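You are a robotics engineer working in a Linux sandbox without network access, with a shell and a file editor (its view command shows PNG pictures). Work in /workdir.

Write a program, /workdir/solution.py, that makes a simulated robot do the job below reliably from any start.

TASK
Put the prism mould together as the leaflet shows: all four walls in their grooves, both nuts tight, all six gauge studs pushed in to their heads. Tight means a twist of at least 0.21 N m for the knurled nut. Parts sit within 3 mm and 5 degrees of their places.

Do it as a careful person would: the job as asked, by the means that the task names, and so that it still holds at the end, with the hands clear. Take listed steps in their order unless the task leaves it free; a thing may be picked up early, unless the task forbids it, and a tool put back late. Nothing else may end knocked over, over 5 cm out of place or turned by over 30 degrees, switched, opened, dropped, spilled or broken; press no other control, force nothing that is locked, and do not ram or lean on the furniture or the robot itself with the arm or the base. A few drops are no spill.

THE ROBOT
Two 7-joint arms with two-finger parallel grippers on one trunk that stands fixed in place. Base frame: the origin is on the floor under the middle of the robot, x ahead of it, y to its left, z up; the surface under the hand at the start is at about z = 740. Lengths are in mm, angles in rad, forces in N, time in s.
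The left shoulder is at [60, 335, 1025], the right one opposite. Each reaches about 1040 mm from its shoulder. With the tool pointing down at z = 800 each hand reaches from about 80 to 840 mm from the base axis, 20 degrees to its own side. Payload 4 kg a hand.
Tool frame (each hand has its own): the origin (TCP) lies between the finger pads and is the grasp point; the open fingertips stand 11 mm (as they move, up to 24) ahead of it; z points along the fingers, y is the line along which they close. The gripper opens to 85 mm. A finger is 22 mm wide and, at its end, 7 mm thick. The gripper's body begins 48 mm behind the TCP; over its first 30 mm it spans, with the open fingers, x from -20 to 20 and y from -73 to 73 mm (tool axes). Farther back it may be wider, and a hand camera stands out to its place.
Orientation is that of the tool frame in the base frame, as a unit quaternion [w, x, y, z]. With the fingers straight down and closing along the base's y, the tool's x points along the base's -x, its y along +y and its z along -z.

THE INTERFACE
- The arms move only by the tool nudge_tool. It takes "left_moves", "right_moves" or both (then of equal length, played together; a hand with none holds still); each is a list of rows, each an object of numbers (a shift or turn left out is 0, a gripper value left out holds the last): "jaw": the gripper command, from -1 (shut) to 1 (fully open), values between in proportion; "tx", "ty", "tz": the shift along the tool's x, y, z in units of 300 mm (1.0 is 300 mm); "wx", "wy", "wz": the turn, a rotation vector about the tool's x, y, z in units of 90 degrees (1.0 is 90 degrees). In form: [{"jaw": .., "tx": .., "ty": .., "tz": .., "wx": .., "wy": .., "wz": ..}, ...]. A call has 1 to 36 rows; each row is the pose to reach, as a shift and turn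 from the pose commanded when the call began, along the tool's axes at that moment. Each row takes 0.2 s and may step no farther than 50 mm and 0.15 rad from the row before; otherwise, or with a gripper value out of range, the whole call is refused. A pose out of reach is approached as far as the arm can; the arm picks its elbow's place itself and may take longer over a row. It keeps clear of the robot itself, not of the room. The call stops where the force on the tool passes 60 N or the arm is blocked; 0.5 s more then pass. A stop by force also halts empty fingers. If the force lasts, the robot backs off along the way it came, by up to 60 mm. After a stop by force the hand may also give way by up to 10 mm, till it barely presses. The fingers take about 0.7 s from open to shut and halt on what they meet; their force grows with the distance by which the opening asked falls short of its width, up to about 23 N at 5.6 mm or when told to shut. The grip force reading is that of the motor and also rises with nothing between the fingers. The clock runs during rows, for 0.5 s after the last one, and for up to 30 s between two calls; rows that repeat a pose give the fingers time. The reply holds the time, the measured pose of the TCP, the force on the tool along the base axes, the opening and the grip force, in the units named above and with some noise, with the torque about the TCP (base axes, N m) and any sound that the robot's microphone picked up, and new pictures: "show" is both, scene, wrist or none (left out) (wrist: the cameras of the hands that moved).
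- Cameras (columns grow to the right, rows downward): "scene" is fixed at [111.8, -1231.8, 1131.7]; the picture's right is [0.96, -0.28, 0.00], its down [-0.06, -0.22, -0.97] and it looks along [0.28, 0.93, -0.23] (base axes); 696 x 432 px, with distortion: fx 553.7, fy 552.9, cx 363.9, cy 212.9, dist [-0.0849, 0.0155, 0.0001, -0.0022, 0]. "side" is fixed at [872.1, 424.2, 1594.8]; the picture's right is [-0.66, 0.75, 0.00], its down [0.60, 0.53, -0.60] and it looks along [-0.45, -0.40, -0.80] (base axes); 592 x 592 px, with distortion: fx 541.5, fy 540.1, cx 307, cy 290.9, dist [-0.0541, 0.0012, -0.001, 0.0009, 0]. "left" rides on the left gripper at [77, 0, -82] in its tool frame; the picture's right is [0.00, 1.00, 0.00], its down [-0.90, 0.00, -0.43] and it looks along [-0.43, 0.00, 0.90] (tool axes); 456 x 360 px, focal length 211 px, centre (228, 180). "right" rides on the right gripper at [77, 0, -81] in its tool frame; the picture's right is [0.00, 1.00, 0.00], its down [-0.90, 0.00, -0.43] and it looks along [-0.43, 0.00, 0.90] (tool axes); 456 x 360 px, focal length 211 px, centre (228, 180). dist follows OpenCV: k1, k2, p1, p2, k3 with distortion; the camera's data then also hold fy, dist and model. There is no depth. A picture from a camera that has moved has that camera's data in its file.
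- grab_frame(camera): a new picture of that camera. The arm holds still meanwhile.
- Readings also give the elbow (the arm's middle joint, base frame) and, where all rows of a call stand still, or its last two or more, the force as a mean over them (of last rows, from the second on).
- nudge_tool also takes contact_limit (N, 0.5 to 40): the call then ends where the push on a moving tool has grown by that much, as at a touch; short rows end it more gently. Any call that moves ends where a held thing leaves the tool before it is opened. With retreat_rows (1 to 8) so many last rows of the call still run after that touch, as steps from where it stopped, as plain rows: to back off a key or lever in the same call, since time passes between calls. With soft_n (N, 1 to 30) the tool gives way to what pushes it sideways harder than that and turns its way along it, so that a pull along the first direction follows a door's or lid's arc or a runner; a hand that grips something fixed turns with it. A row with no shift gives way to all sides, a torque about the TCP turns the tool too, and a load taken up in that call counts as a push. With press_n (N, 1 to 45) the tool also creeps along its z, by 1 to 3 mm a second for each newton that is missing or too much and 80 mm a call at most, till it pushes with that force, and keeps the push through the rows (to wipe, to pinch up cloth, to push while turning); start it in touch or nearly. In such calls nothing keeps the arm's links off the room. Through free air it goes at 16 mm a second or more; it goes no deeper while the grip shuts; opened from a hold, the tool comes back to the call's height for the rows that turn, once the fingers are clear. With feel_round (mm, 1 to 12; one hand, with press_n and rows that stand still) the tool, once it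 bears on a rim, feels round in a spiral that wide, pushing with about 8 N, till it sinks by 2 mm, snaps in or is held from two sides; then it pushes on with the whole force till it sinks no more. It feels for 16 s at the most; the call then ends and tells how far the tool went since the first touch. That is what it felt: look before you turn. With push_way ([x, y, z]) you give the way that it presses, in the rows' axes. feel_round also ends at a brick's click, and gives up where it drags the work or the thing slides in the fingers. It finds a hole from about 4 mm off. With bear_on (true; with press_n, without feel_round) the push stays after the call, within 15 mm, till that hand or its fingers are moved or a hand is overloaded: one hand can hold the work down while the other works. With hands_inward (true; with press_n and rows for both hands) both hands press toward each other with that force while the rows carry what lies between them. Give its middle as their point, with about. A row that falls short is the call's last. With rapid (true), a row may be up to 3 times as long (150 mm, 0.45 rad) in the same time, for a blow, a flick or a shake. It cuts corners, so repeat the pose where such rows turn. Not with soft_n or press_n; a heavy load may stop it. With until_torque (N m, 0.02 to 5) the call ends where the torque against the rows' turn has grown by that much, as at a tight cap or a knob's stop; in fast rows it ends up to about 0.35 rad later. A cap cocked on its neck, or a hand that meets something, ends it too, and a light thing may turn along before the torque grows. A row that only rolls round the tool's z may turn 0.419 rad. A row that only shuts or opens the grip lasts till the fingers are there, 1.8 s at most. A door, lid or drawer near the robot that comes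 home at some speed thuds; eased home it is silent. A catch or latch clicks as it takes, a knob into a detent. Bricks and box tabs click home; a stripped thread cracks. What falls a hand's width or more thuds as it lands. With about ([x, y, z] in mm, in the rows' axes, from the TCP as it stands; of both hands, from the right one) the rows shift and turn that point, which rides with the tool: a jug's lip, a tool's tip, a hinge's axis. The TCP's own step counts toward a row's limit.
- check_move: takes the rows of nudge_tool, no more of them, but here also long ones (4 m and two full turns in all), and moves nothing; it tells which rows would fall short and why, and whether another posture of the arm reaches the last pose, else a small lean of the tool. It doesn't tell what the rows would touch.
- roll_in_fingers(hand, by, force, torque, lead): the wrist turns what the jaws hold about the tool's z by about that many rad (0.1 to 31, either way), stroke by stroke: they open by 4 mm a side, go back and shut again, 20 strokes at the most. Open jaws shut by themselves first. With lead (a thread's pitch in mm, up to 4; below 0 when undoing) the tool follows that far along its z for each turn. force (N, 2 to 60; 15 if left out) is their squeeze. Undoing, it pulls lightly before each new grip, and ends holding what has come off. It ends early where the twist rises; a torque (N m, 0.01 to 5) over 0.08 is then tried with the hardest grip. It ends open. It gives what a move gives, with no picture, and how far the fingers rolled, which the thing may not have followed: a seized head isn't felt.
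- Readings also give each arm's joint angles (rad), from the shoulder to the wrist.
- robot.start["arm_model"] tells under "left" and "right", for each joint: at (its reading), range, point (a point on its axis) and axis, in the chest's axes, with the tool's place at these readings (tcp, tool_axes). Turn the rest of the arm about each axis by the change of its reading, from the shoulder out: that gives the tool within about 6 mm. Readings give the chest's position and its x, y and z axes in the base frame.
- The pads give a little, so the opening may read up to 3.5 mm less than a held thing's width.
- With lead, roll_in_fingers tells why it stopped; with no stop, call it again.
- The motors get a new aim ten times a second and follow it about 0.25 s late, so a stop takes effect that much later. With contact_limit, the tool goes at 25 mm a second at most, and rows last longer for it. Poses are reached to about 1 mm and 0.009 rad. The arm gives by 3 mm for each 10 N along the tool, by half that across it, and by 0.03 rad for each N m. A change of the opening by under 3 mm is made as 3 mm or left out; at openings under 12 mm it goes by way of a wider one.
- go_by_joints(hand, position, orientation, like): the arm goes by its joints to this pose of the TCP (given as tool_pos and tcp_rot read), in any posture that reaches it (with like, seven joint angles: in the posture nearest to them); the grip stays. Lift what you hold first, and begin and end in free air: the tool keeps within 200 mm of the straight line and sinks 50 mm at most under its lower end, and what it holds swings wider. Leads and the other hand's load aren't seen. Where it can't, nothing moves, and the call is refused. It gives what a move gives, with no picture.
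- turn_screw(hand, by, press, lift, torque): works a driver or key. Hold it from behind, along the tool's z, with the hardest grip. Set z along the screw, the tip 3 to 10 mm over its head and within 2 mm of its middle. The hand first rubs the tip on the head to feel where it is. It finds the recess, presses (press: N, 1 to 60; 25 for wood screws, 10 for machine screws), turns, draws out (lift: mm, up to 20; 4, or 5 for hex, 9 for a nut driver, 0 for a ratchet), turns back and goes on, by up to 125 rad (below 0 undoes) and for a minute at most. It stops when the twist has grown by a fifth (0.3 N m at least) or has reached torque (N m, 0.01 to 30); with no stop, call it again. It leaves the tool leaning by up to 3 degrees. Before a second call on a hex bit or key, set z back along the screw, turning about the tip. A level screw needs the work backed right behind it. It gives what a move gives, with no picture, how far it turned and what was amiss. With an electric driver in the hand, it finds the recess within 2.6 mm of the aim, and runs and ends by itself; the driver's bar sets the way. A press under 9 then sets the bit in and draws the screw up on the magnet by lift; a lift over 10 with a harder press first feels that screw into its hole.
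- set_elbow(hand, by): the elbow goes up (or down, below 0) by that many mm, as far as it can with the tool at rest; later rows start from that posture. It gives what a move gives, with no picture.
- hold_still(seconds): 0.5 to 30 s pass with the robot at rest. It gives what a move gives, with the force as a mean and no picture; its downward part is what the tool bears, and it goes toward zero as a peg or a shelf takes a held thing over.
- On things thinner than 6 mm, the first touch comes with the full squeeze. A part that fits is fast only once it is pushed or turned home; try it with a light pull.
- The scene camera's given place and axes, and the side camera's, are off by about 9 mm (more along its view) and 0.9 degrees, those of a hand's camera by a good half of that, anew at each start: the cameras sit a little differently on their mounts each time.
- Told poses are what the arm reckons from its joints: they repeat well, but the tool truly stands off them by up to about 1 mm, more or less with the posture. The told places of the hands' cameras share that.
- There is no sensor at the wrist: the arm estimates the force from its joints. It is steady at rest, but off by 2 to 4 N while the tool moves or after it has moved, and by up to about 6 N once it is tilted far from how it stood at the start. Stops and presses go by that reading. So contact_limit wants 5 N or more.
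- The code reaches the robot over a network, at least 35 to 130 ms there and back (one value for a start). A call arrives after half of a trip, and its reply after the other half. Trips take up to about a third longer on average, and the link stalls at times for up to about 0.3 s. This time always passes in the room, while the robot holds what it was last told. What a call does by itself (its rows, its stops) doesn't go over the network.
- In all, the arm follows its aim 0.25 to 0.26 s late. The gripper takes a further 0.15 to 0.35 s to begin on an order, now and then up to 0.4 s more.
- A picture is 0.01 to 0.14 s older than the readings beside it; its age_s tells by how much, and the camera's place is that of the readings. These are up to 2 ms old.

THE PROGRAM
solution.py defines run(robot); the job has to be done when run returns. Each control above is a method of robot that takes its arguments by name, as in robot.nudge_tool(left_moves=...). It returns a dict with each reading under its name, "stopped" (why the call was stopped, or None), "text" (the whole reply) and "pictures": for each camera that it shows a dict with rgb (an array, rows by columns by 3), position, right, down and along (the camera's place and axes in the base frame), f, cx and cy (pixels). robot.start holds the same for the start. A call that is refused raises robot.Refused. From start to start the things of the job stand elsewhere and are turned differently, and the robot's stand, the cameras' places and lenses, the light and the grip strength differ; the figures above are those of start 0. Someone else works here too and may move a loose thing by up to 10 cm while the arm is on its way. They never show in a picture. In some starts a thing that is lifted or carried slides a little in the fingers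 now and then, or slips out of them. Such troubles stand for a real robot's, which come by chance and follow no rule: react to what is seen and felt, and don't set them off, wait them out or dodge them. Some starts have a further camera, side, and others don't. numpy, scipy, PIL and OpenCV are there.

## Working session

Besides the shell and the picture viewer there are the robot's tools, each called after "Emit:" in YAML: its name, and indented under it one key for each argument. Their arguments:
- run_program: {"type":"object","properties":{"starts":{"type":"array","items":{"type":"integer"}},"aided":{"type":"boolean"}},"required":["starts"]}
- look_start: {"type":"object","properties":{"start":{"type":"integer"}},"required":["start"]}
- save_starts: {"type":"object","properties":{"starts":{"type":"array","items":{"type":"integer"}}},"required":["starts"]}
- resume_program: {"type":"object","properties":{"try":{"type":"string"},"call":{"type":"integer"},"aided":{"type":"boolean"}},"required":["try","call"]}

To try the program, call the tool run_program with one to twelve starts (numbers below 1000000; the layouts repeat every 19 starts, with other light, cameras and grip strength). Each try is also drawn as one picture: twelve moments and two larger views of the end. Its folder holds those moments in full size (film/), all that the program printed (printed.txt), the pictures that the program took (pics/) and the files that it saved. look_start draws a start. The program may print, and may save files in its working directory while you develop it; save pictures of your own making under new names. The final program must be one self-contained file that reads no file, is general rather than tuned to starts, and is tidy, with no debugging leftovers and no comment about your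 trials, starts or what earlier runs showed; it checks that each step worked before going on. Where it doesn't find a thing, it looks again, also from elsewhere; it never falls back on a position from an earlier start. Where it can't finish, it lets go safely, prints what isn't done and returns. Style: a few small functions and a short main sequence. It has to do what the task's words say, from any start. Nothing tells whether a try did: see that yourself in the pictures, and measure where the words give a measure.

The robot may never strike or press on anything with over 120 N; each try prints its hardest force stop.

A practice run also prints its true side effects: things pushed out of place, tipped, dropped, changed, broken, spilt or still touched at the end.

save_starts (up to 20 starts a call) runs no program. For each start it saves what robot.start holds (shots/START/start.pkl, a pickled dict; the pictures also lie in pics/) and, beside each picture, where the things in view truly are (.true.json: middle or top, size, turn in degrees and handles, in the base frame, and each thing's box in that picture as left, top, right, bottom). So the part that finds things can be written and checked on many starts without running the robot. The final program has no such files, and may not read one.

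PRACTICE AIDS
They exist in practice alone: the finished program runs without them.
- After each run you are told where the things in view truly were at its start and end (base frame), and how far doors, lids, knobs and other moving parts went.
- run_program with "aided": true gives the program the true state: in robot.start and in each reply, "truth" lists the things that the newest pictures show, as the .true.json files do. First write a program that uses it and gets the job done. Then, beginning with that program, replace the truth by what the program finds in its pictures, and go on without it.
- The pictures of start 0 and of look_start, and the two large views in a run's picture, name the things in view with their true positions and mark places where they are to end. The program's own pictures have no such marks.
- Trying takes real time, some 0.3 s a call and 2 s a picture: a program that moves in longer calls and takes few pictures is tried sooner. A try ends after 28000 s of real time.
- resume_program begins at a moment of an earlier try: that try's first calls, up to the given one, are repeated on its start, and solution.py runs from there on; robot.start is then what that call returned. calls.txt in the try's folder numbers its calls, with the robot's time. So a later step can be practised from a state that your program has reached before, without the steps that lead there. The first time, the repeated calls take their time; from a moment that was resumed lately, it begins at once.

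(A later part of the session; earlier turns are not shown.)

```bash
cd /workdir && cat src/f_handle.py src/g_assemble.py; cat dev/log.py dev/t_all.py dev/pl.py dev/off.py dev/rd.py
```

```text
# ---------------------------------------------------------------- choosing grips

WIDTHS = {PLATE: 16, WALL: 10, NUT: 27.6, STUD: 15}
GAP = 14


def grips(shape):
    """Ways to hold a part, as (cost, the tool's pose in the part's frame)."""
    reach = shift(z=-fingertip(WIDTHS[shape]))
    if shape is NUT:
        return [(0, shift(z=-6) @ turn("z", yaw) @ DOWN @ reach) for yaw in range(0, 360, 20)]
    ways = []
    for yaw, pitch in itertools.product((0, 180), (0, 8, -8, 16, -16, 24, -24)):
        lean = turn("y", pitch) @ turn("z", yaw) @ DOWN
        if shape is STUD:
            tip = shift(-4, 0, -4.7 + 11 * np.sin(abs(pitch) * DEG))
            ways.append((abs(pitch) / 8 + (yaw == 0) * STUD_SIDE, tip @ lean @ reach))
        else:
            ways += [(abs(pitch) / 8 + abs(slide) / 4, shift(slide, 0, 6) @ lean @ shift(z=14) @ reach)
                     for slide in (0, 12, -12)]
    return ways


STUD_SIDE = 1


def twins(shape, pose):
    """The poses that are as good as this one, each with a cost."""
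    if shape is STUD:
        return [(abs(roll) / 15, pose @ turn("x", roll)) for roll in range(-40, 41, 10)]
    yaws = {PLATE: (0,), WALL: (0, 180), NUT: range(0, 360, 60)}[shape]
    return [(0, pose @ turn("z", yaw)) for yaw in yaws]


def effort(bench, hand, part, tool, rise):
    """What it costs to have the opened hand at a part; infinite if it cannot be there."""
    strain = max(hand.strain(tool), hand.strain(shift(z=rise) @ tool))
    if strain == np.inf:
        return strain
    points = apply(tool, hand_points(WIDTHS[part.shape] + GAP))
    room = bench.clearance(points[points[:, 2] > TABLE + 8], part)
    return strain + max(0, 6 - room) if room > 1 else np.inf


def cheapest(options):
    return min(options, key=lambda option: option[0], default=(np.inf,))


def deliveries(bench, part, pose, rise):
    """The ways to leave a part at a pose, as (cost, hand, grip, goal)."""
    options = []
    for hand, (cost, grip) in itertools.product(bench.hands, grips(part.shape)):
        price, goal = cheapest((price + effort(bench, hand, part, goal @ grip, rise), goal)
                               for price, goal in twins(part.shape, pose))
        if price < np.inf:
            options.append((cost + price, hand, grip, goal))
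    return options


def best_move(bench, part, start, ways):
    """The cheapest of these deliveries for a part that lies at the given pose."""
    return cheapest((cost + effort(bench, hand, part, start @ grip, 20), part, hand, grip, goal)
                    for cost, hand, grip, goal in ways)


def free_spots(bench, part):
    """Poses in which the part could lie on bare table, the handiest first."""
    half = part.shape.boxes[0, 1, :2] + (20, 35)
    patch = np.array([(x, y, 0) for x in np.linspace(-half[0], half[0], 9) for y in np.linspace(-half[1], half[1], 5)])
    spots = itertools.product(range(380, 660, 35), range(-280, 300, 35))
    for x, y in sorted(spots, key=lambda spot: np.hypot(spot[0] - 430, spot[1])):
        for yaw in (0, 90, 180, 270):
            pose = shift(x, y) @ turn("z", yaw)
            points = apply(shift(z=TABLE) @ pose, patch)
            if bench.clearance(points + (0, 0, 12), part) > 11 and bench.bare(points):
                yield pose @ RESTS[part.shape][0]


def plan(bench, place):
    """The next move toward filling a place: straight there, or to a spot where the other hand takes over."""
    parts = bench.loose(place.shape)
    if not parts:
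        raise Trouble(f"no loose {place.shape.name} is in sight")
    ways = deliveries(bench, parts[0], place.pose, place.mouths[0] + 3 if place.shape is not STUD else 0)
    direct = cheapest(best_move(bench, part, part.pose, ways) for part in parts)
    relays = []
    if direct[0] > 4:
        for part in parts[:2]:
            for spot in itertools.islice(free_spots(bench, part), 24):
                onward = best_move(bench, part, spot, ways)[0]
                if onward + 3 < min(direct[0], cheapest(relays)[0]):
                    cost, *move = best_move(bench, part, part.pose, deliveries(bench, part, spot, 20))
                    relays.append((cost + onward + 3, *move))
    best = cheapest([direct, *relays])
    print("plan", place.shape.name, direct[0], cheapest(relays)[0])
    if best[0] == np.inf:
        raise Trouble(f"no hand can take the {place.shape.name} to its place")
    return best is direct, best[1:]


# ---------------------------------------------------------------- holding

def pick(bench, hand, part, grip):
    take_over(bench, hand)
    travel(bench, hand, hand.within_reach(shift(z=70) @ part.pose @ grip), FULL_OPENING)
    before, view = part.pose, hand.look()
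    share = fit([part], [view], spread((4, 4, 4 if part.shape is WALL else 0.2), (0, 0, 6)), others=bench.things,
                reaches=(7, 4, 2, 1.3))
    print("close look", share, fmt(inv(before) @ part.pose))
    if share < 0.4:
        raise Trouble(f"the {part.shape.name} is no longer where it was")
    width, target = WIDTHS[part.shape], part.pose @ grip
    hand.move(hand.within_reach(shift(z=38) @ target), 15, opening=width + GAP)
    hand.set_opening(width + GAP)
    if not hand.move(target, 5, contact_limit=10):
        raise Trouble("the fingers met something")
    hand.set_opening(0)
    print("gripped", hand.opening, hand.read("gripper_force"), fmt(inv(target) @ hand.pose))
    if not width - 5 < hand.opening < width + 3:
        raise Trouble(f"the fingers missed the {part.shape.name}")
    hand.held, hand.grip = part, inv(part.pose) @ hand.pose
    hand.move(hand.within_reach(shift(z=30) @ hand.pose), 6)
    see_held(hand, hand.look())


def see_held(hand, view):
    """Measure how the part sits in the fingers."""
    part = hand.held
    if hand.opening < WIDTHS[part.shape] - 5:
        hand.held = None
        raise Trouble(f"the {part.shape.name} slipped out")
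    part.pose = view.tool @ inv(hand.grip)
    sigma = spread((2, 1, 2), (0.1, 2, 1)) if part.shape in (PLATE, WALL) else spread((1, 1, 0.4), (0.1, 0.4, 5))
    share = fit([part], [view], sigma, about=view.tool @ shift(z=12), reaches=(6, 3, 2, 1.3))
    grip = inv(part.pose) @ view.tool
    print("held", share, fmt(inv(grip) @ hand.grip), hand.opening, hand.force)
    hand.grip = grip
    view.cover(part)


def let_go(hand):
    part, hand.held = hand.held, None
    part.pose = hand.pose @ inv(hand.grip)
    hand.set_opening(WIDTHS[part.shape] + GAP)


def rise(hand, height=45):
    hand.move(hand.within_reach(shift(z=height) @ hand.aim), 15)


def set_down(bench, hand, spot):
    part = hand.held
    travel(bench, hand, hand.within_reach(shift(z=20) @ spot @ hand.grip))
    see_held(hand, hand.look())
    hand.move(shift(z=5) @ spot @ hand.grip, 5, contact_limit=8)
    hand.move(shift(z=-0.5) @ spot @ hand.grip, 1.5, contact_limit=6)
    let_go(hand)
    part.pose = spot
    rise(hand)


# ---------------------------------------------------------------- assembling

class Place:
    """Where a part belongs on the base, the way out of there, and how far out it meets each hole."""

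    def __init__(self, bench, shape, local, out, mouths):
        self.bench, self.shape, self.local, self.mouths = bench, shape, local, mouths
        self.out = np.array(out, float)
        self.part = None

    @property
    def pose(self):
        return self.bench.base.pose @ self.local

    def short_by(self, distance):
        return self.bench.base.pose @ shift(*self.out * distance) @ self.local

    def gap(self, part):
        """How far the part's farther end still stands out."""
        ends = [(x, 0, 0) for x in part.shape.boxes[0, :, 0] * (0.9 if part.shape in (PLATE, WALL) else 0)]
        return ((apply(inv(self.bench.base.pose) @ part.pose, ends) - apply(self.local, ends)) @ self.out).max()


def leaflet_places(bench):
    sides, up = (np.eye(4), turn("z", 180)), (0, 0, 1)
    return ([Place(bench, PLATE, side @ shift(0, -88, 20), up, (55, 20)) for side in sides]
            + [Place(bench, NUT, side @ shift(92, -88, 49.7), up, (15,)) for side in sides]
            + [Place(bench, WALL, shift(x, 0, 20) @ turn("z", 90), up, (40,)) for x in GROOVES]
            + [Place(bench, STUD, side @ shift(x, -106, 20) @ turn("z", 90), -side[:3, 1], (25,))
               for side in sides for x in GAUGE_HOLES])


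def see_mould(bench, views):
    """Measure where the mould stands."""
    base, parts = bench.base, bench.mould
    before, local = base.pose, [inv(base.pose) @ part.pose for part in parts]
    level = shift(z=RESTS[BASE][0][2, 3] - base.at[2]) @ upright(base.pose)
    group = [Thing(part.shape, level @ pose) for part, pose in zip(parts, local) if part.shape in (BASE, PLATE)]
    others = [thing for thing in bench.things if not thing.placed or thing.shape not in (BASE, PLATE)]
    share = fit(group, views, spread((3, 3, 0.6), (0.1, 0.1, 1)), others=others, reaches=(6, 3, 2, 1.3))
    for part, pose in zip(parts, local):
        part.pose = group[0].pose @ pose
    print("mould", share, fmt(inv(before) @ base.pose), base.at)
    return share


def observe(hand, place, views):
    """Look at the held part and the mould together; tells how far the part still has to go."""
    view = hand.look()
    see_held(hand, view)
    views.append(view)
    see_mould(place.bench, views[-3:])
    print("   off", fmt(inv(place.pose) @ hand.held.pose), "gap", place.gap(hand.held))
    return place.gap(hand.held)


def feed(hand, place, start, end, sway, limit):
    """Bring the part in along its way, circling a little so that it finds its hole."""
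    across = np.array([1.0, 0, 0])
    path = []
    for k, distance in enumerate(np.linspace(start, end, 30)):
        radius = sway * (0.35 + 0.65 * abs(np.sin(0.37 * k))) * (2 < k < 29)
        aside = radius * (np.cos(k) * across + np.sin(k) * np.cross(place.out, across))
        wag = turn("z", 0.3 * radius * np.sin(0.6 * k) * (place.shape is WALL))
        path.append(place.bench.base.pose @ shift(*place.out * distance + aside) @ place.local @ wag @ hand.grip)
    return hand.follow(path, contact_limit=limit)


def insert(bench, hand, place):
    """Take the held part into its place as far as it slides."""
    shape, views = place.shape, []
    first = place.mouths[0]
    travel(bench, hand, hand.within_reach(place.short_by(first + 12) @ hand.grip))
    observe(hand, place, views)
    hand.move(place.short_by(first + 5) @ hand.grip, 4)
    gap = observe(hand, place, views)
    for attempt in range(8):
        mouth = max((m for m in place.mouths if gap > m - 2.5), default=None)
        print("attempt", attempt, mouth)
        if mouth:
            hand.move(place.short_by(mouth + 2.5) @ hand.grip, 2.5, contact_limit=10)
            print("   at mouth", fmt(inv(place.short_by(mouth + 2.5)) @ hand.pose @ inv(hand.grip)))
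            feed(hand, place, mouth + 2.5, mouth - 5, {STUD: 0.0}.get(shape, 1.2 if mouth == first else 0.8), 15)
        else:
            hand.move(place.short_by(-2) @ hand.grip, 1.5, contact_limit={STUD: 30}.get(shape, 7))
        gap = observe(hand, place, views)
        if not mouth and (gap < 1.5 or shape in (NUT, STUD)):
            return
    raise Trouble(f"the {shape.name} does not go in")


def tighten(hand):
    for _ in range(8):
        hand.reply = hand.robot.roll_in_fingers(hand=hand.side, by=31.0, force=15, torque=0.23, lead=1.0)
        hand.aim = hand.pose
        if hand.reply["stopped"]:
            break
    hand.reply = hand.robot.roll_in_fingers(hand=hand.side, by=2.0, force=30, torque=0.3, lead=1.0)
    hand.aim = hand.pose


def fill(bench, place):
    while True:
        direct, (part, hand, grip, goal) = plan(bench, place)
        print("==", part.shape.name, hand.side, direct, part.at, split_turn(goal @ grip)[0], split_turn(goal @ grip)[1] / DEG, hand.posture(goal @ grip))
        if direct:
            place.local = inv(bench.base.pose) @ goal
        pick(bench, hand, part, grip)
        if direct:
            break
        set_down(bench, hand, goal)
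    insert(bench, hand, place)
    if place.shape is NUT:
        tighten(hand)
    let_go(hand)
    hand.look()
    rise(hand)
    hand.look()
    part.pose, part.placed, place.part = place.pose, True, part


import pickle,traceback
np.set_printoptions(precision=2,suppress=True,linewidth=200)
_log=open("dbg.txt","w")
_state=dict(n=0,t=0,calls=0)
def print(*a): _log.write("%4d %6.1f "%(_state['calls'],_state['t'])+" ".join(("%.2f"%x if isinstance(x,float) else str(x)) for x in a)+"\n");_log.flush()
_views=open('views.pkl','wb')
_view=Hand.view
def _logged_view(self):
    pickle.dump(dict(side=self.side,mount=self.mount,cal=self.calibrated,held=self.held and self.held.shape.name,grip=self.grip,
      things=[(t.shape.name,t.pose,t.placed) for t in _state['bench'].things] if 'bench' in _state else [],
      reply={k:v for k,v in self.reply.items() if k not in('pictures','arm_model','truth')},picture=self.reply['pictures'][self.side]),_views);_views.flush()
    print('  view',_state['n'],self.side);_state['n']+=1
    return _view(self)
Hand.view=_logged_view
_binit=Bench.__init__
class _Spy:
    def __init__(s,robot): s._r=robot;s.start=robot.start;s.Refused=robot.Refused
    def __getattr__(s,name):
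        f=getattr(s._r,name)
        def g(**k):
            r=f(**k);_state['calls']+=1;_state['t']=r.get('time',0)
            extra=[l for l in r['text'].split('\n') if l and not l.startswith(('left_','right_','chest','time','Pictures','truth','left joints','right joints'))]
            if r.get('stopped') or name!='nudge_tool' or any(x in k for x in('contact_limit','press_n','soft_n')) or any('ound' in l for l in extra):
                side=k.get('hand') or ('left' if 'left_moves' in k else 'right')
                print('  >',name,{a:b for a,b in k.items() if 'moves' not in a},np.array(r[side+'_tool_pos']),'F',np.array(r[side+'_ft_force']),'M',np.array(r[side+'_moment']),r[side+'_grip_width'],' / '.join(extra)[:110])
            return r
        return g
def _init(self,robot):
    pickle.dump({k:v for k,v in robot.start.items() if k not in('pictures','truth')},open('start.pkl','wb'))
    _binit(self,_Spy(robot));_state['bench']=self
Bench.__init__=_init
def dump_bench(bench,name):
    pickle.dump(dict(calls=_state['calls'],things=[(t.shape.name,t.pose,t.placed) for t in bench.things],hands={h.side:(h.mount,h.offsets,h.first_view.table_colours) for h in bench.hands}),open(name,'wb'))
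def fmt(P):
    v=twist_of(P);return '['+' '.join('%.2f'%a for a in v[:3])+' | '+' '.join('%.2f'%a for a in v[3:]/DEG)+']'
def run(robot):
    bench=Bench(robot)
    try:
        survey(bench)
        for place in leaflet_places(bench):
            fill(bench,place)
        for hand in bench.hands: take_over(bench,hand)
        print('ALL DONE')
    except Exception: print(traceback.format_exc())
from off import *
import _lib
_lib.print=lambda *a:None
for s in [int(a) for a in sys.argv[1:]] or SURVEYS:
    H,V,T=loadcal(s);b=Bench.__new__(Bench);b.hands=[H['right'],H['left']];b.overviews=V
    b.things=sorted(T,key=lambda t:t.shape is not BASE);b.base.placed=True
    b.things+=find(LEAFLET,RESTS[LEAFLET],V,1);line=''
    t0=time.time()
    for pl in leaflet_places(b):
        line+=' '+pl.shape.name.split()[-1][0].upper()+':'
        try:
            for k in range(3):
                direct,(part,hand,grip,goal)=plan(b,pl);part.pose=goal
                line+=hand.side[0]+('%d'%round(norm(split_turn(goal@grip)[1])/DEG)+'/%d'%hand.posture(goal@grip)[0] if direct else '>')
                if direct: part.placed=True;break
        except Trouble as e: line+='FAIL'
    print(s,'%.0fs'%(time.time()-t0),line,flush=True)
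import sys,pickle,glob,time,numpy as np,cv2
sys.path[:0]=['/workdir/dev']
src=''.join(open(f).read() for f in sorted(glob.glob('/workdir/src/[a-z]_*.py')))
open('/workdir/dev/_lib.py','w').write(src)
from _lib import *
import _lib
from sheet import sheet
from truth import truth
np.set_printoptions(precision=2,suppress=True,linewidth=200)
class Rb: pass
def load(run):
    d=pickle.load(open(f'/workdir/runs/{run}/log.pkl','rb'));r=Rb();r.start=dict(d['start']);r.start['pictures']={e['side']:e['picture'] for e in d['log'][:2]}
    H={s:Hand(r,s) for s in('left','right')};V=[]
    for e in d['log']:
        h=H[e['side']];h.reply=dict(e['reply'],pictures={e['side']:e['picture']});V.append(h.view())
    return H,V,d
def true_things(s):
    out=[]
    for t in truth(s%19):
        c=np.array(t['centre']);n=t['name'];P=shift(*c)
        if n=='mould base': out.append(Thing(BASE,shift(c[0],c[1],754)@turn('z',t['yaw']+90)))
        if n=='end plate': out.append(Thing(PLATE,P@turn('z',t['yaw']+90)))
        if n=='mould wall': out.append(Thing(WALL,P@turn('z',t['yaw'])))
        if n=='gauge stud': out.append(Thing(STUD,P@turn('z',t['yaw'])@shift(-12.5)))
        if n=='knurled nut': out.append(Thing(NUT,shift(c[0],c[1],749.7)))
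    return out
SURVEYS=[0,2,3,4,5,7,8,12,14,16]
def draw(view,things,k=2,others=(),mask=True):
    im=view.rgb[...,::-1].copy()
    if mask: im[~view.free]=im[~view.free]*.7+(0,40,0)
    im=cv2.resize(im.clip(0,255).astype(np.uint8),None,fx=k,fy=k,interpolation=cv2.INTER_CUBIC)
    for t in things:
        P,n,w,o,line,cl=measure_edges([t],view,others,1.3)
        for q,nn,ww,l,c in zip(view.project(P),n,w,line,cl):
            if ww>0: cv2.circle(im,tuple(int(a) for a in ((q+.5)*k-.5)*16),12,(0,255,0) if abs(q@nn-l)<.6 and c>.2 else (0,0,255),-1,cv2.LINE_AA,4)
    return im
def deg(v): return np.r_[v[:3],v[3:]/DEG]
def loadcal(s):
    M=pickle.load(open('/workdir/dev/mounts.pkl','rb'))
    H,V,d=load(f'004_start{s}')
    for k in H: H[k].mount=M[s,k];H[k].calibrated=True
    for v,e in zip(V,d['log']): v.free=v.beside_hand(e['reply'][e['side']+'_grip_width'])
    return H,V,true_things(s)
def match(t,T):
    c=[u for u in T if u.shape is t.shape];u=min(c,key=lambda u:norm(u.at-t.at))
    e=deg(twist_of(inv(u.pose)@t.pose))
    if t.shape in(WALL,BASE) and abs(e[5])>90: e=deg(twist_of(inv(u.pose)@t.pose@turn('z',180)))
    if t.shape is NUT: e[5]=0
    return e
from off import *
SH={s.name:s for s in(BASE,PLATE,WALL,NUT,STUD,LEAFLET)}
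def entries(run):
    f=open(f'/workdir/runs/{run}/views.pkl','rb');E=[]
    while True:
        try: E.append(pickle.load(f))
        except (EOFError,pickle.UnpicklingError): break
    return E
class Run:
    def __init__(s,run):
        s.E=entries(run);r=Rb();r.start=pickle.load(open(f'/workdir/runs/{run}/start.pkl','rb'));r.start['pictures']={e['side']:e['picture'] for e in s.E[:2]}
        s.H={k:Hand(r,k) for k in('left','right')}
        for e in s.E:
            if e['cal']: s.H[e['side']].mount=e['mount'];s.H[e['side']].calibrated=True
    def view(s,i):
        e=s.E[i];h=s.H[e['side']];h.reply=dict(e['reply'],pictures={e['side']:e['picture']});return h.view()
    def things(s,i):
        out=[]
        for n,p,pl in s.E[i]['things']: t=Thing(SH[n],p);t.placed=pl;out.append(t)
        return out
    def raw(s,i):
        im=s.E[i]['picture']['rgb'][...,::-1].copy();cv2.putText(im,str(i),(5,15),0,.5,(0,0,255),1);return im
if __name__=='__main__':
    R=Run(sys.argv[1]);cols=int(sys.argv[2]);sc=float(sys.argv[3]);ims=[]
    for a in sys.argv[4:]:
        if a.endswith('d'):
            i=int(a[:-1]);T=R.things(min(i+1,len(R.E)-1));v=R.view(i)
            if R.E[i]['held']:
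                j=min(i+1,len(R.E)-1);g=R.E[j]['grip'] if R.E[j]['held'] else R.E[i]['grip'];P=v.tool@inv(g)
                min([t for t in T if t.shape.name==R.E[i]['held'] and not t.placed],key=lambda t:norm(t.at-P[:3,3])).pose=P
            ims.append(cv2.resize(draw(v,[t for t in T if t.shape is not LEAFLET],3,T),None,fx=sc/3,fy=sc/3,interpolation=cv2.INTER_AREA))
        else: ims.append(cv2.resize(R.raw(int(a)),None,fx=sc,fy=sc,interpolation=cv2.INTER_CUBIC))
    sheet(ims,cols,'/workdir/view/a.png')
```

Emit:
run_program:
  starts: [0,3,4,14]

```text
start 0: the program ran to its end; ended at 211 s after 71 calls; force stops 0; side effects: mould end0 is still touched; picture: runs/008_start0/film.png
truly, at the start (base frame, mm): mould base middle [492.0, -17.0, 774.0], turned -88.0 degrees; end plate middle [552.0, -210.0, 760.0], turned 87.0 degrees; end plate middle [470.0, 179.0, 760.0], turned -90.0 degrees; mould wall middle [465.0, 327.0, 766.0], turned -92.0 degrees; mould wall middle [673.0, 160.0, 760.0], turned -119.0 degrees; mould wall middle [360.0, 302.0, 760.0], turned 78.0 degrees; mould wall middle [393.0, 131.0, 760.0], turned 178.0 degrees; gauge stud middle [365.0, -246.0, 747.0], turned -53.0 degrees; gauge stud middle [449.0, -301.0, 747.0], turned -105.0 degrees; gauge stud middle [529.0, -279.0, 747.0], turned -72.0 degrees; gauge stud middle [380.0, -312.0, 747.0], turned -55.0 degrees; gauge stud middle [483.0, -385.0, 747.0], turned -87.0 degrees; gauge stud middle [648.0, -294.0, 747.0], turned -68.0 degrees; knurled nut middle [612.0, -398.0, 747.0], turned -148.0 degrees; knurled nut middle [396.0, -456.0, 747.0], turned -120.0 degrees; wooden holder middle [540.0, 325.0, 748.0], turned -92.0 degrees
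truly, at the end (base frame, mm): mould base middle [492.0, -17.0, 774.0], turned -88.0 degrees; end plate middle [496.0, 75.0, 812.0], turned 91.0 degrees; end plate middle [470.0, 179.0, 760.0], turned -90.0 degrees; mould wall middle [465.0, 327.0, 766.0], turned -92.0 degrees; mould wall middle [673.0, 160.0, 760.0], turned -119.0 degrees; mould wall middle [360.0, 302.0, 760.0], turned 78.0 degrees; mould wall middle [393.0, 131.0, 760.0], turned 178.0 degrees; gauge stud middle [365.0, -246.0, 747.0], turned -53.0 degrees; gauge stud middle [449.0, -301.0, 747.0], turned -105.0 degrees; gauge stud middle [529.0, -279.0, 747.0], turned -72.0 degrees; gauge stud middle [380.0, -312.0, 747.0], turned -55.0 degrees; gauge stud middle [483.0, -385.0, 747.0], turned -87.0 degrees; gauge stud middle [648.0, -294.0, 747.0], turned -68.0 degrees; knurled nut middle [612.0, -398.0, 747.0], turned -148.0 degrees; knurled nut middle [396.0, -456.0, 747.0], turned -120.0 degrees; wooden holder middle [540.0, 325.0, 748.0], turned -92.0 degrees

start 3: the program ran to its end; ended at 789 s after 167 calls; force stops 0; side effects: mould wall2 is still touched; picture: runs/008_start3/film.png
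truly, at the start (base frame, mm): mould base middle [543.0, 114.0, 774.0], turned 84.0 degrees; end plate middle [672.0, -59.0, 760.0], turned -83.0 degrees; end plate middle [502.0, 319.0, 760.0], turned 79.0 degrees; mould wall middle [380.0, 96.0, 760.0], turned 89.0 degrees; mould wall middle [750.0, 343.0, 760.0], turned -105.0 degrees; mould wall middle [583.0, 504.0, 766.0], turned -67.0 degrees; mould wall middle [629.0, 524.0, 766.0], turned -67.0 degrees; gauge stud middle [390.0, -77.0, 747.0], turned -85.0 degrees; gauge stud middle [507.0, -104.0, 747.0], turned -120.0 degrees; gauge stud middle [641.0, -154.0, 747.0], turned -99.0 degrees; gauge stud middle [481.0, -183.0, 747.0], turned -106.0 degrees; gauge stud middle [539.0, -234.0, 747.0], turned -66.0 degrees; gauge stud middle [641.0, -228.0, 747.0], turned -80.0 degrees; knurled nut middle [643.0, -282.0, 747.0], turned 85.0 degrees; knurled nut middle [443.0, -54.0, 747.0], turned 133.0 degrees; wooden holder middle [561.0, 494.0, 748.0], turned -67.0 degrees
truly, at the end (base frame, mm): mould base middle [543.0, 114.0, 774.0], turned 84.0 degrees; end plate middle [534.0, 26.0, 774.0], turned -96.0 degrees; end plate middle [553.0, 201.0, 774.0], turned 84.0 degrees; mould wall middle [380.0, 96.0, 760.0], turned 89.0 degrees; mould wall middle [750.0, 343.0, 760.0], turned -105.0 degrees; mould wall middle [469.0, 122.0, 803.0], turned -97.0 degrees; mould wall middle [629.0, 524.0, 766.0], turned -67.0 degrees; gauge stud middle [390.0, -77.0, 747.0], turned -85.0 degrees; gauge stud middle [507.0, -104.0, 747.0], turned -120.0 degrees; gauge stud middle [641.0, -154.0, 747.0], turned -99.0 degrees; gauge stud middle [481.0, -183.0, 747.0], turned -106.0 degrees; gauge stud middle [539.0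, -234.0, 747.0], turned -66.0 degrees; gauge stud middle [641.0, -228.0, 747.0], turned -80.0 degrees; knurled nut middle [462.0, 212.0, 801.0], turned -8.0 degrees; knurled nut middle [625.0, 17.0, 801.0], turned -130.0 degrees; wooden holder middle [560.0, 494.0, 748.0], turned -67.0 degrees

start 4: the program ran to its end; ended at 969 s after 233 calls; force stops 0; side effects: mould wall1 is still touched; picture: runs/008_start4/film.png
truly, at the start (base frame, mm): mould base middle [534.0, -59.0, 774.0], turned 91.0 degrees; end plate middle [554.0, -209.0, 760.0], turned -91.0 degrees; end plate middle [634.0, 102.0, 760.0], turned -101.0 degrees; mould wall middle [364.0, 114.0, 760.0], turned 103.0 degrees; mould wall middle [555.0, 335.0, 766.0], turned -87.0 degrees; mould wall middle [434.0, 275.0, 760.0], turned -88.0 degrees; mould wall middle [589.0, 180.0, 760.0], turned 168.0 degrees; gauge stud middle [415.0, -265.0, 747.0], turned -70.0 degrees; gauge stud middle [620.0, -297.0, 747.0], turned -126.0 degrees; gauge stud middle [491.0, -296.0, 747.0], turned -106.0 degrees; gauge stud middle [373.0, -395.0, 747.0], turned -98.0 degrees; gauge stud middle [465.0, -401.0, 747.0], turned -91.0 degrees; gauge stud middle [563.0, -334.0, 747.0], turned -113.0 degrees; knurled nut middle [520.0, -461.0, 747.0], turned -44.0 degrees; knurled nut middle [362.0, -223.0, 747.0], turned -118.0 degrees; wooden holder middle [580.0, 336.0, 748.0], turned -87.0 degrees
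truly, at the end (base frame, mm): mould base middle [534.0, -59.0, 774.0], turned 91.0 degrees; end plate middle [536.0, -147.0, 774.0], turned -88.0 degrees; end plate middle [532.0, 29.0, 774.0], turned 91.0 degrees; mould wall middle [559.0, -59.0, 774.0], turned 91.0 degrees; mould wall middle [609.0, -56.0, 807.0], turned -89.0 degrees; mould wall middle [509.0, -60.0, 774.0], turned 91.0 degrees; mould wall middle [459.0, -61.0, 774.0], turned 91.0 degrees; gauge stud middle [415.0, -265.0, 747.0], turned -70.0 degrees; gauge stud middle [620.0, -297.0, 747.0], turned -126.0 degrees; gauge stud middle [491.0, -296.0, 747.0], turned -106.0 degrees; gauge stud middle [373.0, -395.0, 747.0], turned -98.0 degrees; gauge stud middle [465.0, -401.0, 747.0], turned -91.0 degrees; gauge stud middle [563.0, -334.0, 747.0], turned -113.0 degrees; knurled nut middle [628.0, -145.0, 801.0], turned 59.0 degrees; knurled nut middle [440.0, 26.0, 801.0], turned 169.0 degrees; leaflet middle [884.0, 93.0, 873.0], turned -88.0 degrees

start 14: the program ran to its end; ended at 780 s after 164 calls; force stops 0; side effects: mould wall2 is still touched; picture: runs/008_start14/film.png
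truly, at the start (base frame, mm): mould base middle [525.0, 36.0, 774.0], turned -90.0 degrees; end plate middle [741.0, -12.0, 760.0], turned 173.0 degrees; end plate middle [547.0, 213.0, 760.0], turned 90.0 degrees; mould wall middle [602.0, 332.0, 766.0], turned -73.0 degrees; mould wall middle [650.0, 347.0, 766.0], turned -73.0 degrees; mould wall middle [477.0, 369.0, 760.0], turned -64.0 degrees; mould wall middle [686.0, 81.0, 760.0], turned 93.0 degrees; gauge stud middle [397.0, -126.0, 747.0], turned -113.0 degrees; gauge stud middle [537.0, -225.0, 747.0], turned -92.0 degrees; gauge stud middle [624.0, -197.0, 747.0], turned -115.0 degrees; gauge stud middle [434.0, -351.0, 747.0], turned -91.0 degrees; gauge stud middle [490.0, -340.0, 747.0], turned -111.0 degrees; gauge stud middle [663.0, -280.0, 747.0], turned -68.0 degrees; knurled nut middle [688.0, -214.0, 747.0], turned -172.0 degrees; knurled nut middle [566.0, -163.0, 747.0], turned -96.0 degrees; wooden holder middle [674.0, 355.0, 748.0], turned -73.0 degrees
truly, at the end (base frame, mm): mould base middle [525.0, 36.0, 774.0], turned -90.0 degrees; end plate middle [526.0, -51.0, 774.0], turned -90.0 degrees; end plate middle [525.0, 125.0, 774.0], turned 90.0 degrees; mould wall middle [602.0, 332.0, 766.0], turned -73.0 degrees; mould wall middle [650.0, 347.0, 766.0], turned -73.0 degrees; mould wall middle [600.0, 37.0, 810.0], turned 90.0 degrees; mould wall middle [686.0, 81.0, 760.0], turned 93.0 degrees; gauge stud middle [397.0, -126.0, 747.0], turned -113.0 degrees; gauge stud middle [537.0, -225.0, 747.0], turned -92.0 degrees; gauge stud middle [624.0, -197.0, 747.0], turned -115.0 degrees; gauge stud middle [434.0, -351.0, 747.0], turned -91.0 degrees; gauge stud middle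 [490.0, -340.0, 747.0], turned -111.0 degrees; gauge stud middle [663.0, -280.0, 747.0], turned -68.0 degrees; knurled nut middle [433.0, 124.0, 801.0], turned 103.0 degrees; knurled nut middle [618.0, -51.0, 801.0], turned -10.0 degrees; leaflet middle [940.0, 46.0, 873.0], turned -95.0 degrees
```

```bash
cd /workdir && ls runs && ls start0/pics runs/002_start0
```

```text
002_start0
003_start1
004_start0
004_start12
004_start14
004_start16
004_start2
004_start3
004_start4
004_start5
004_start7
004_start8
005_start0
005_start13
005_start4
006_start4
007_start4
008_start0
008_start14
008_start3
008_start4
runs/002_start0:
base0.pkl
base1.pkl
calls.txt
film
film.png
jaw-0.5.pkl
jaw-0.8.pkl
jaw-1.pkl
jaw0.5.pkl
jaw0.pkl
leaf0.pkl
leaf1.pkl
leaf2.pkl
leaf3.pkl
leaf4.pkl
nut1.pkl
pics
plate1.pkl
plate2.pkl
printed.txt
solution.py
studs0.pkl
studs1.pkl

start0/pics:
000_left.json
000_left.png
000_right.json
000_right.png
000_scene.json
000_scene.png
000_side.json
000_side.png
```

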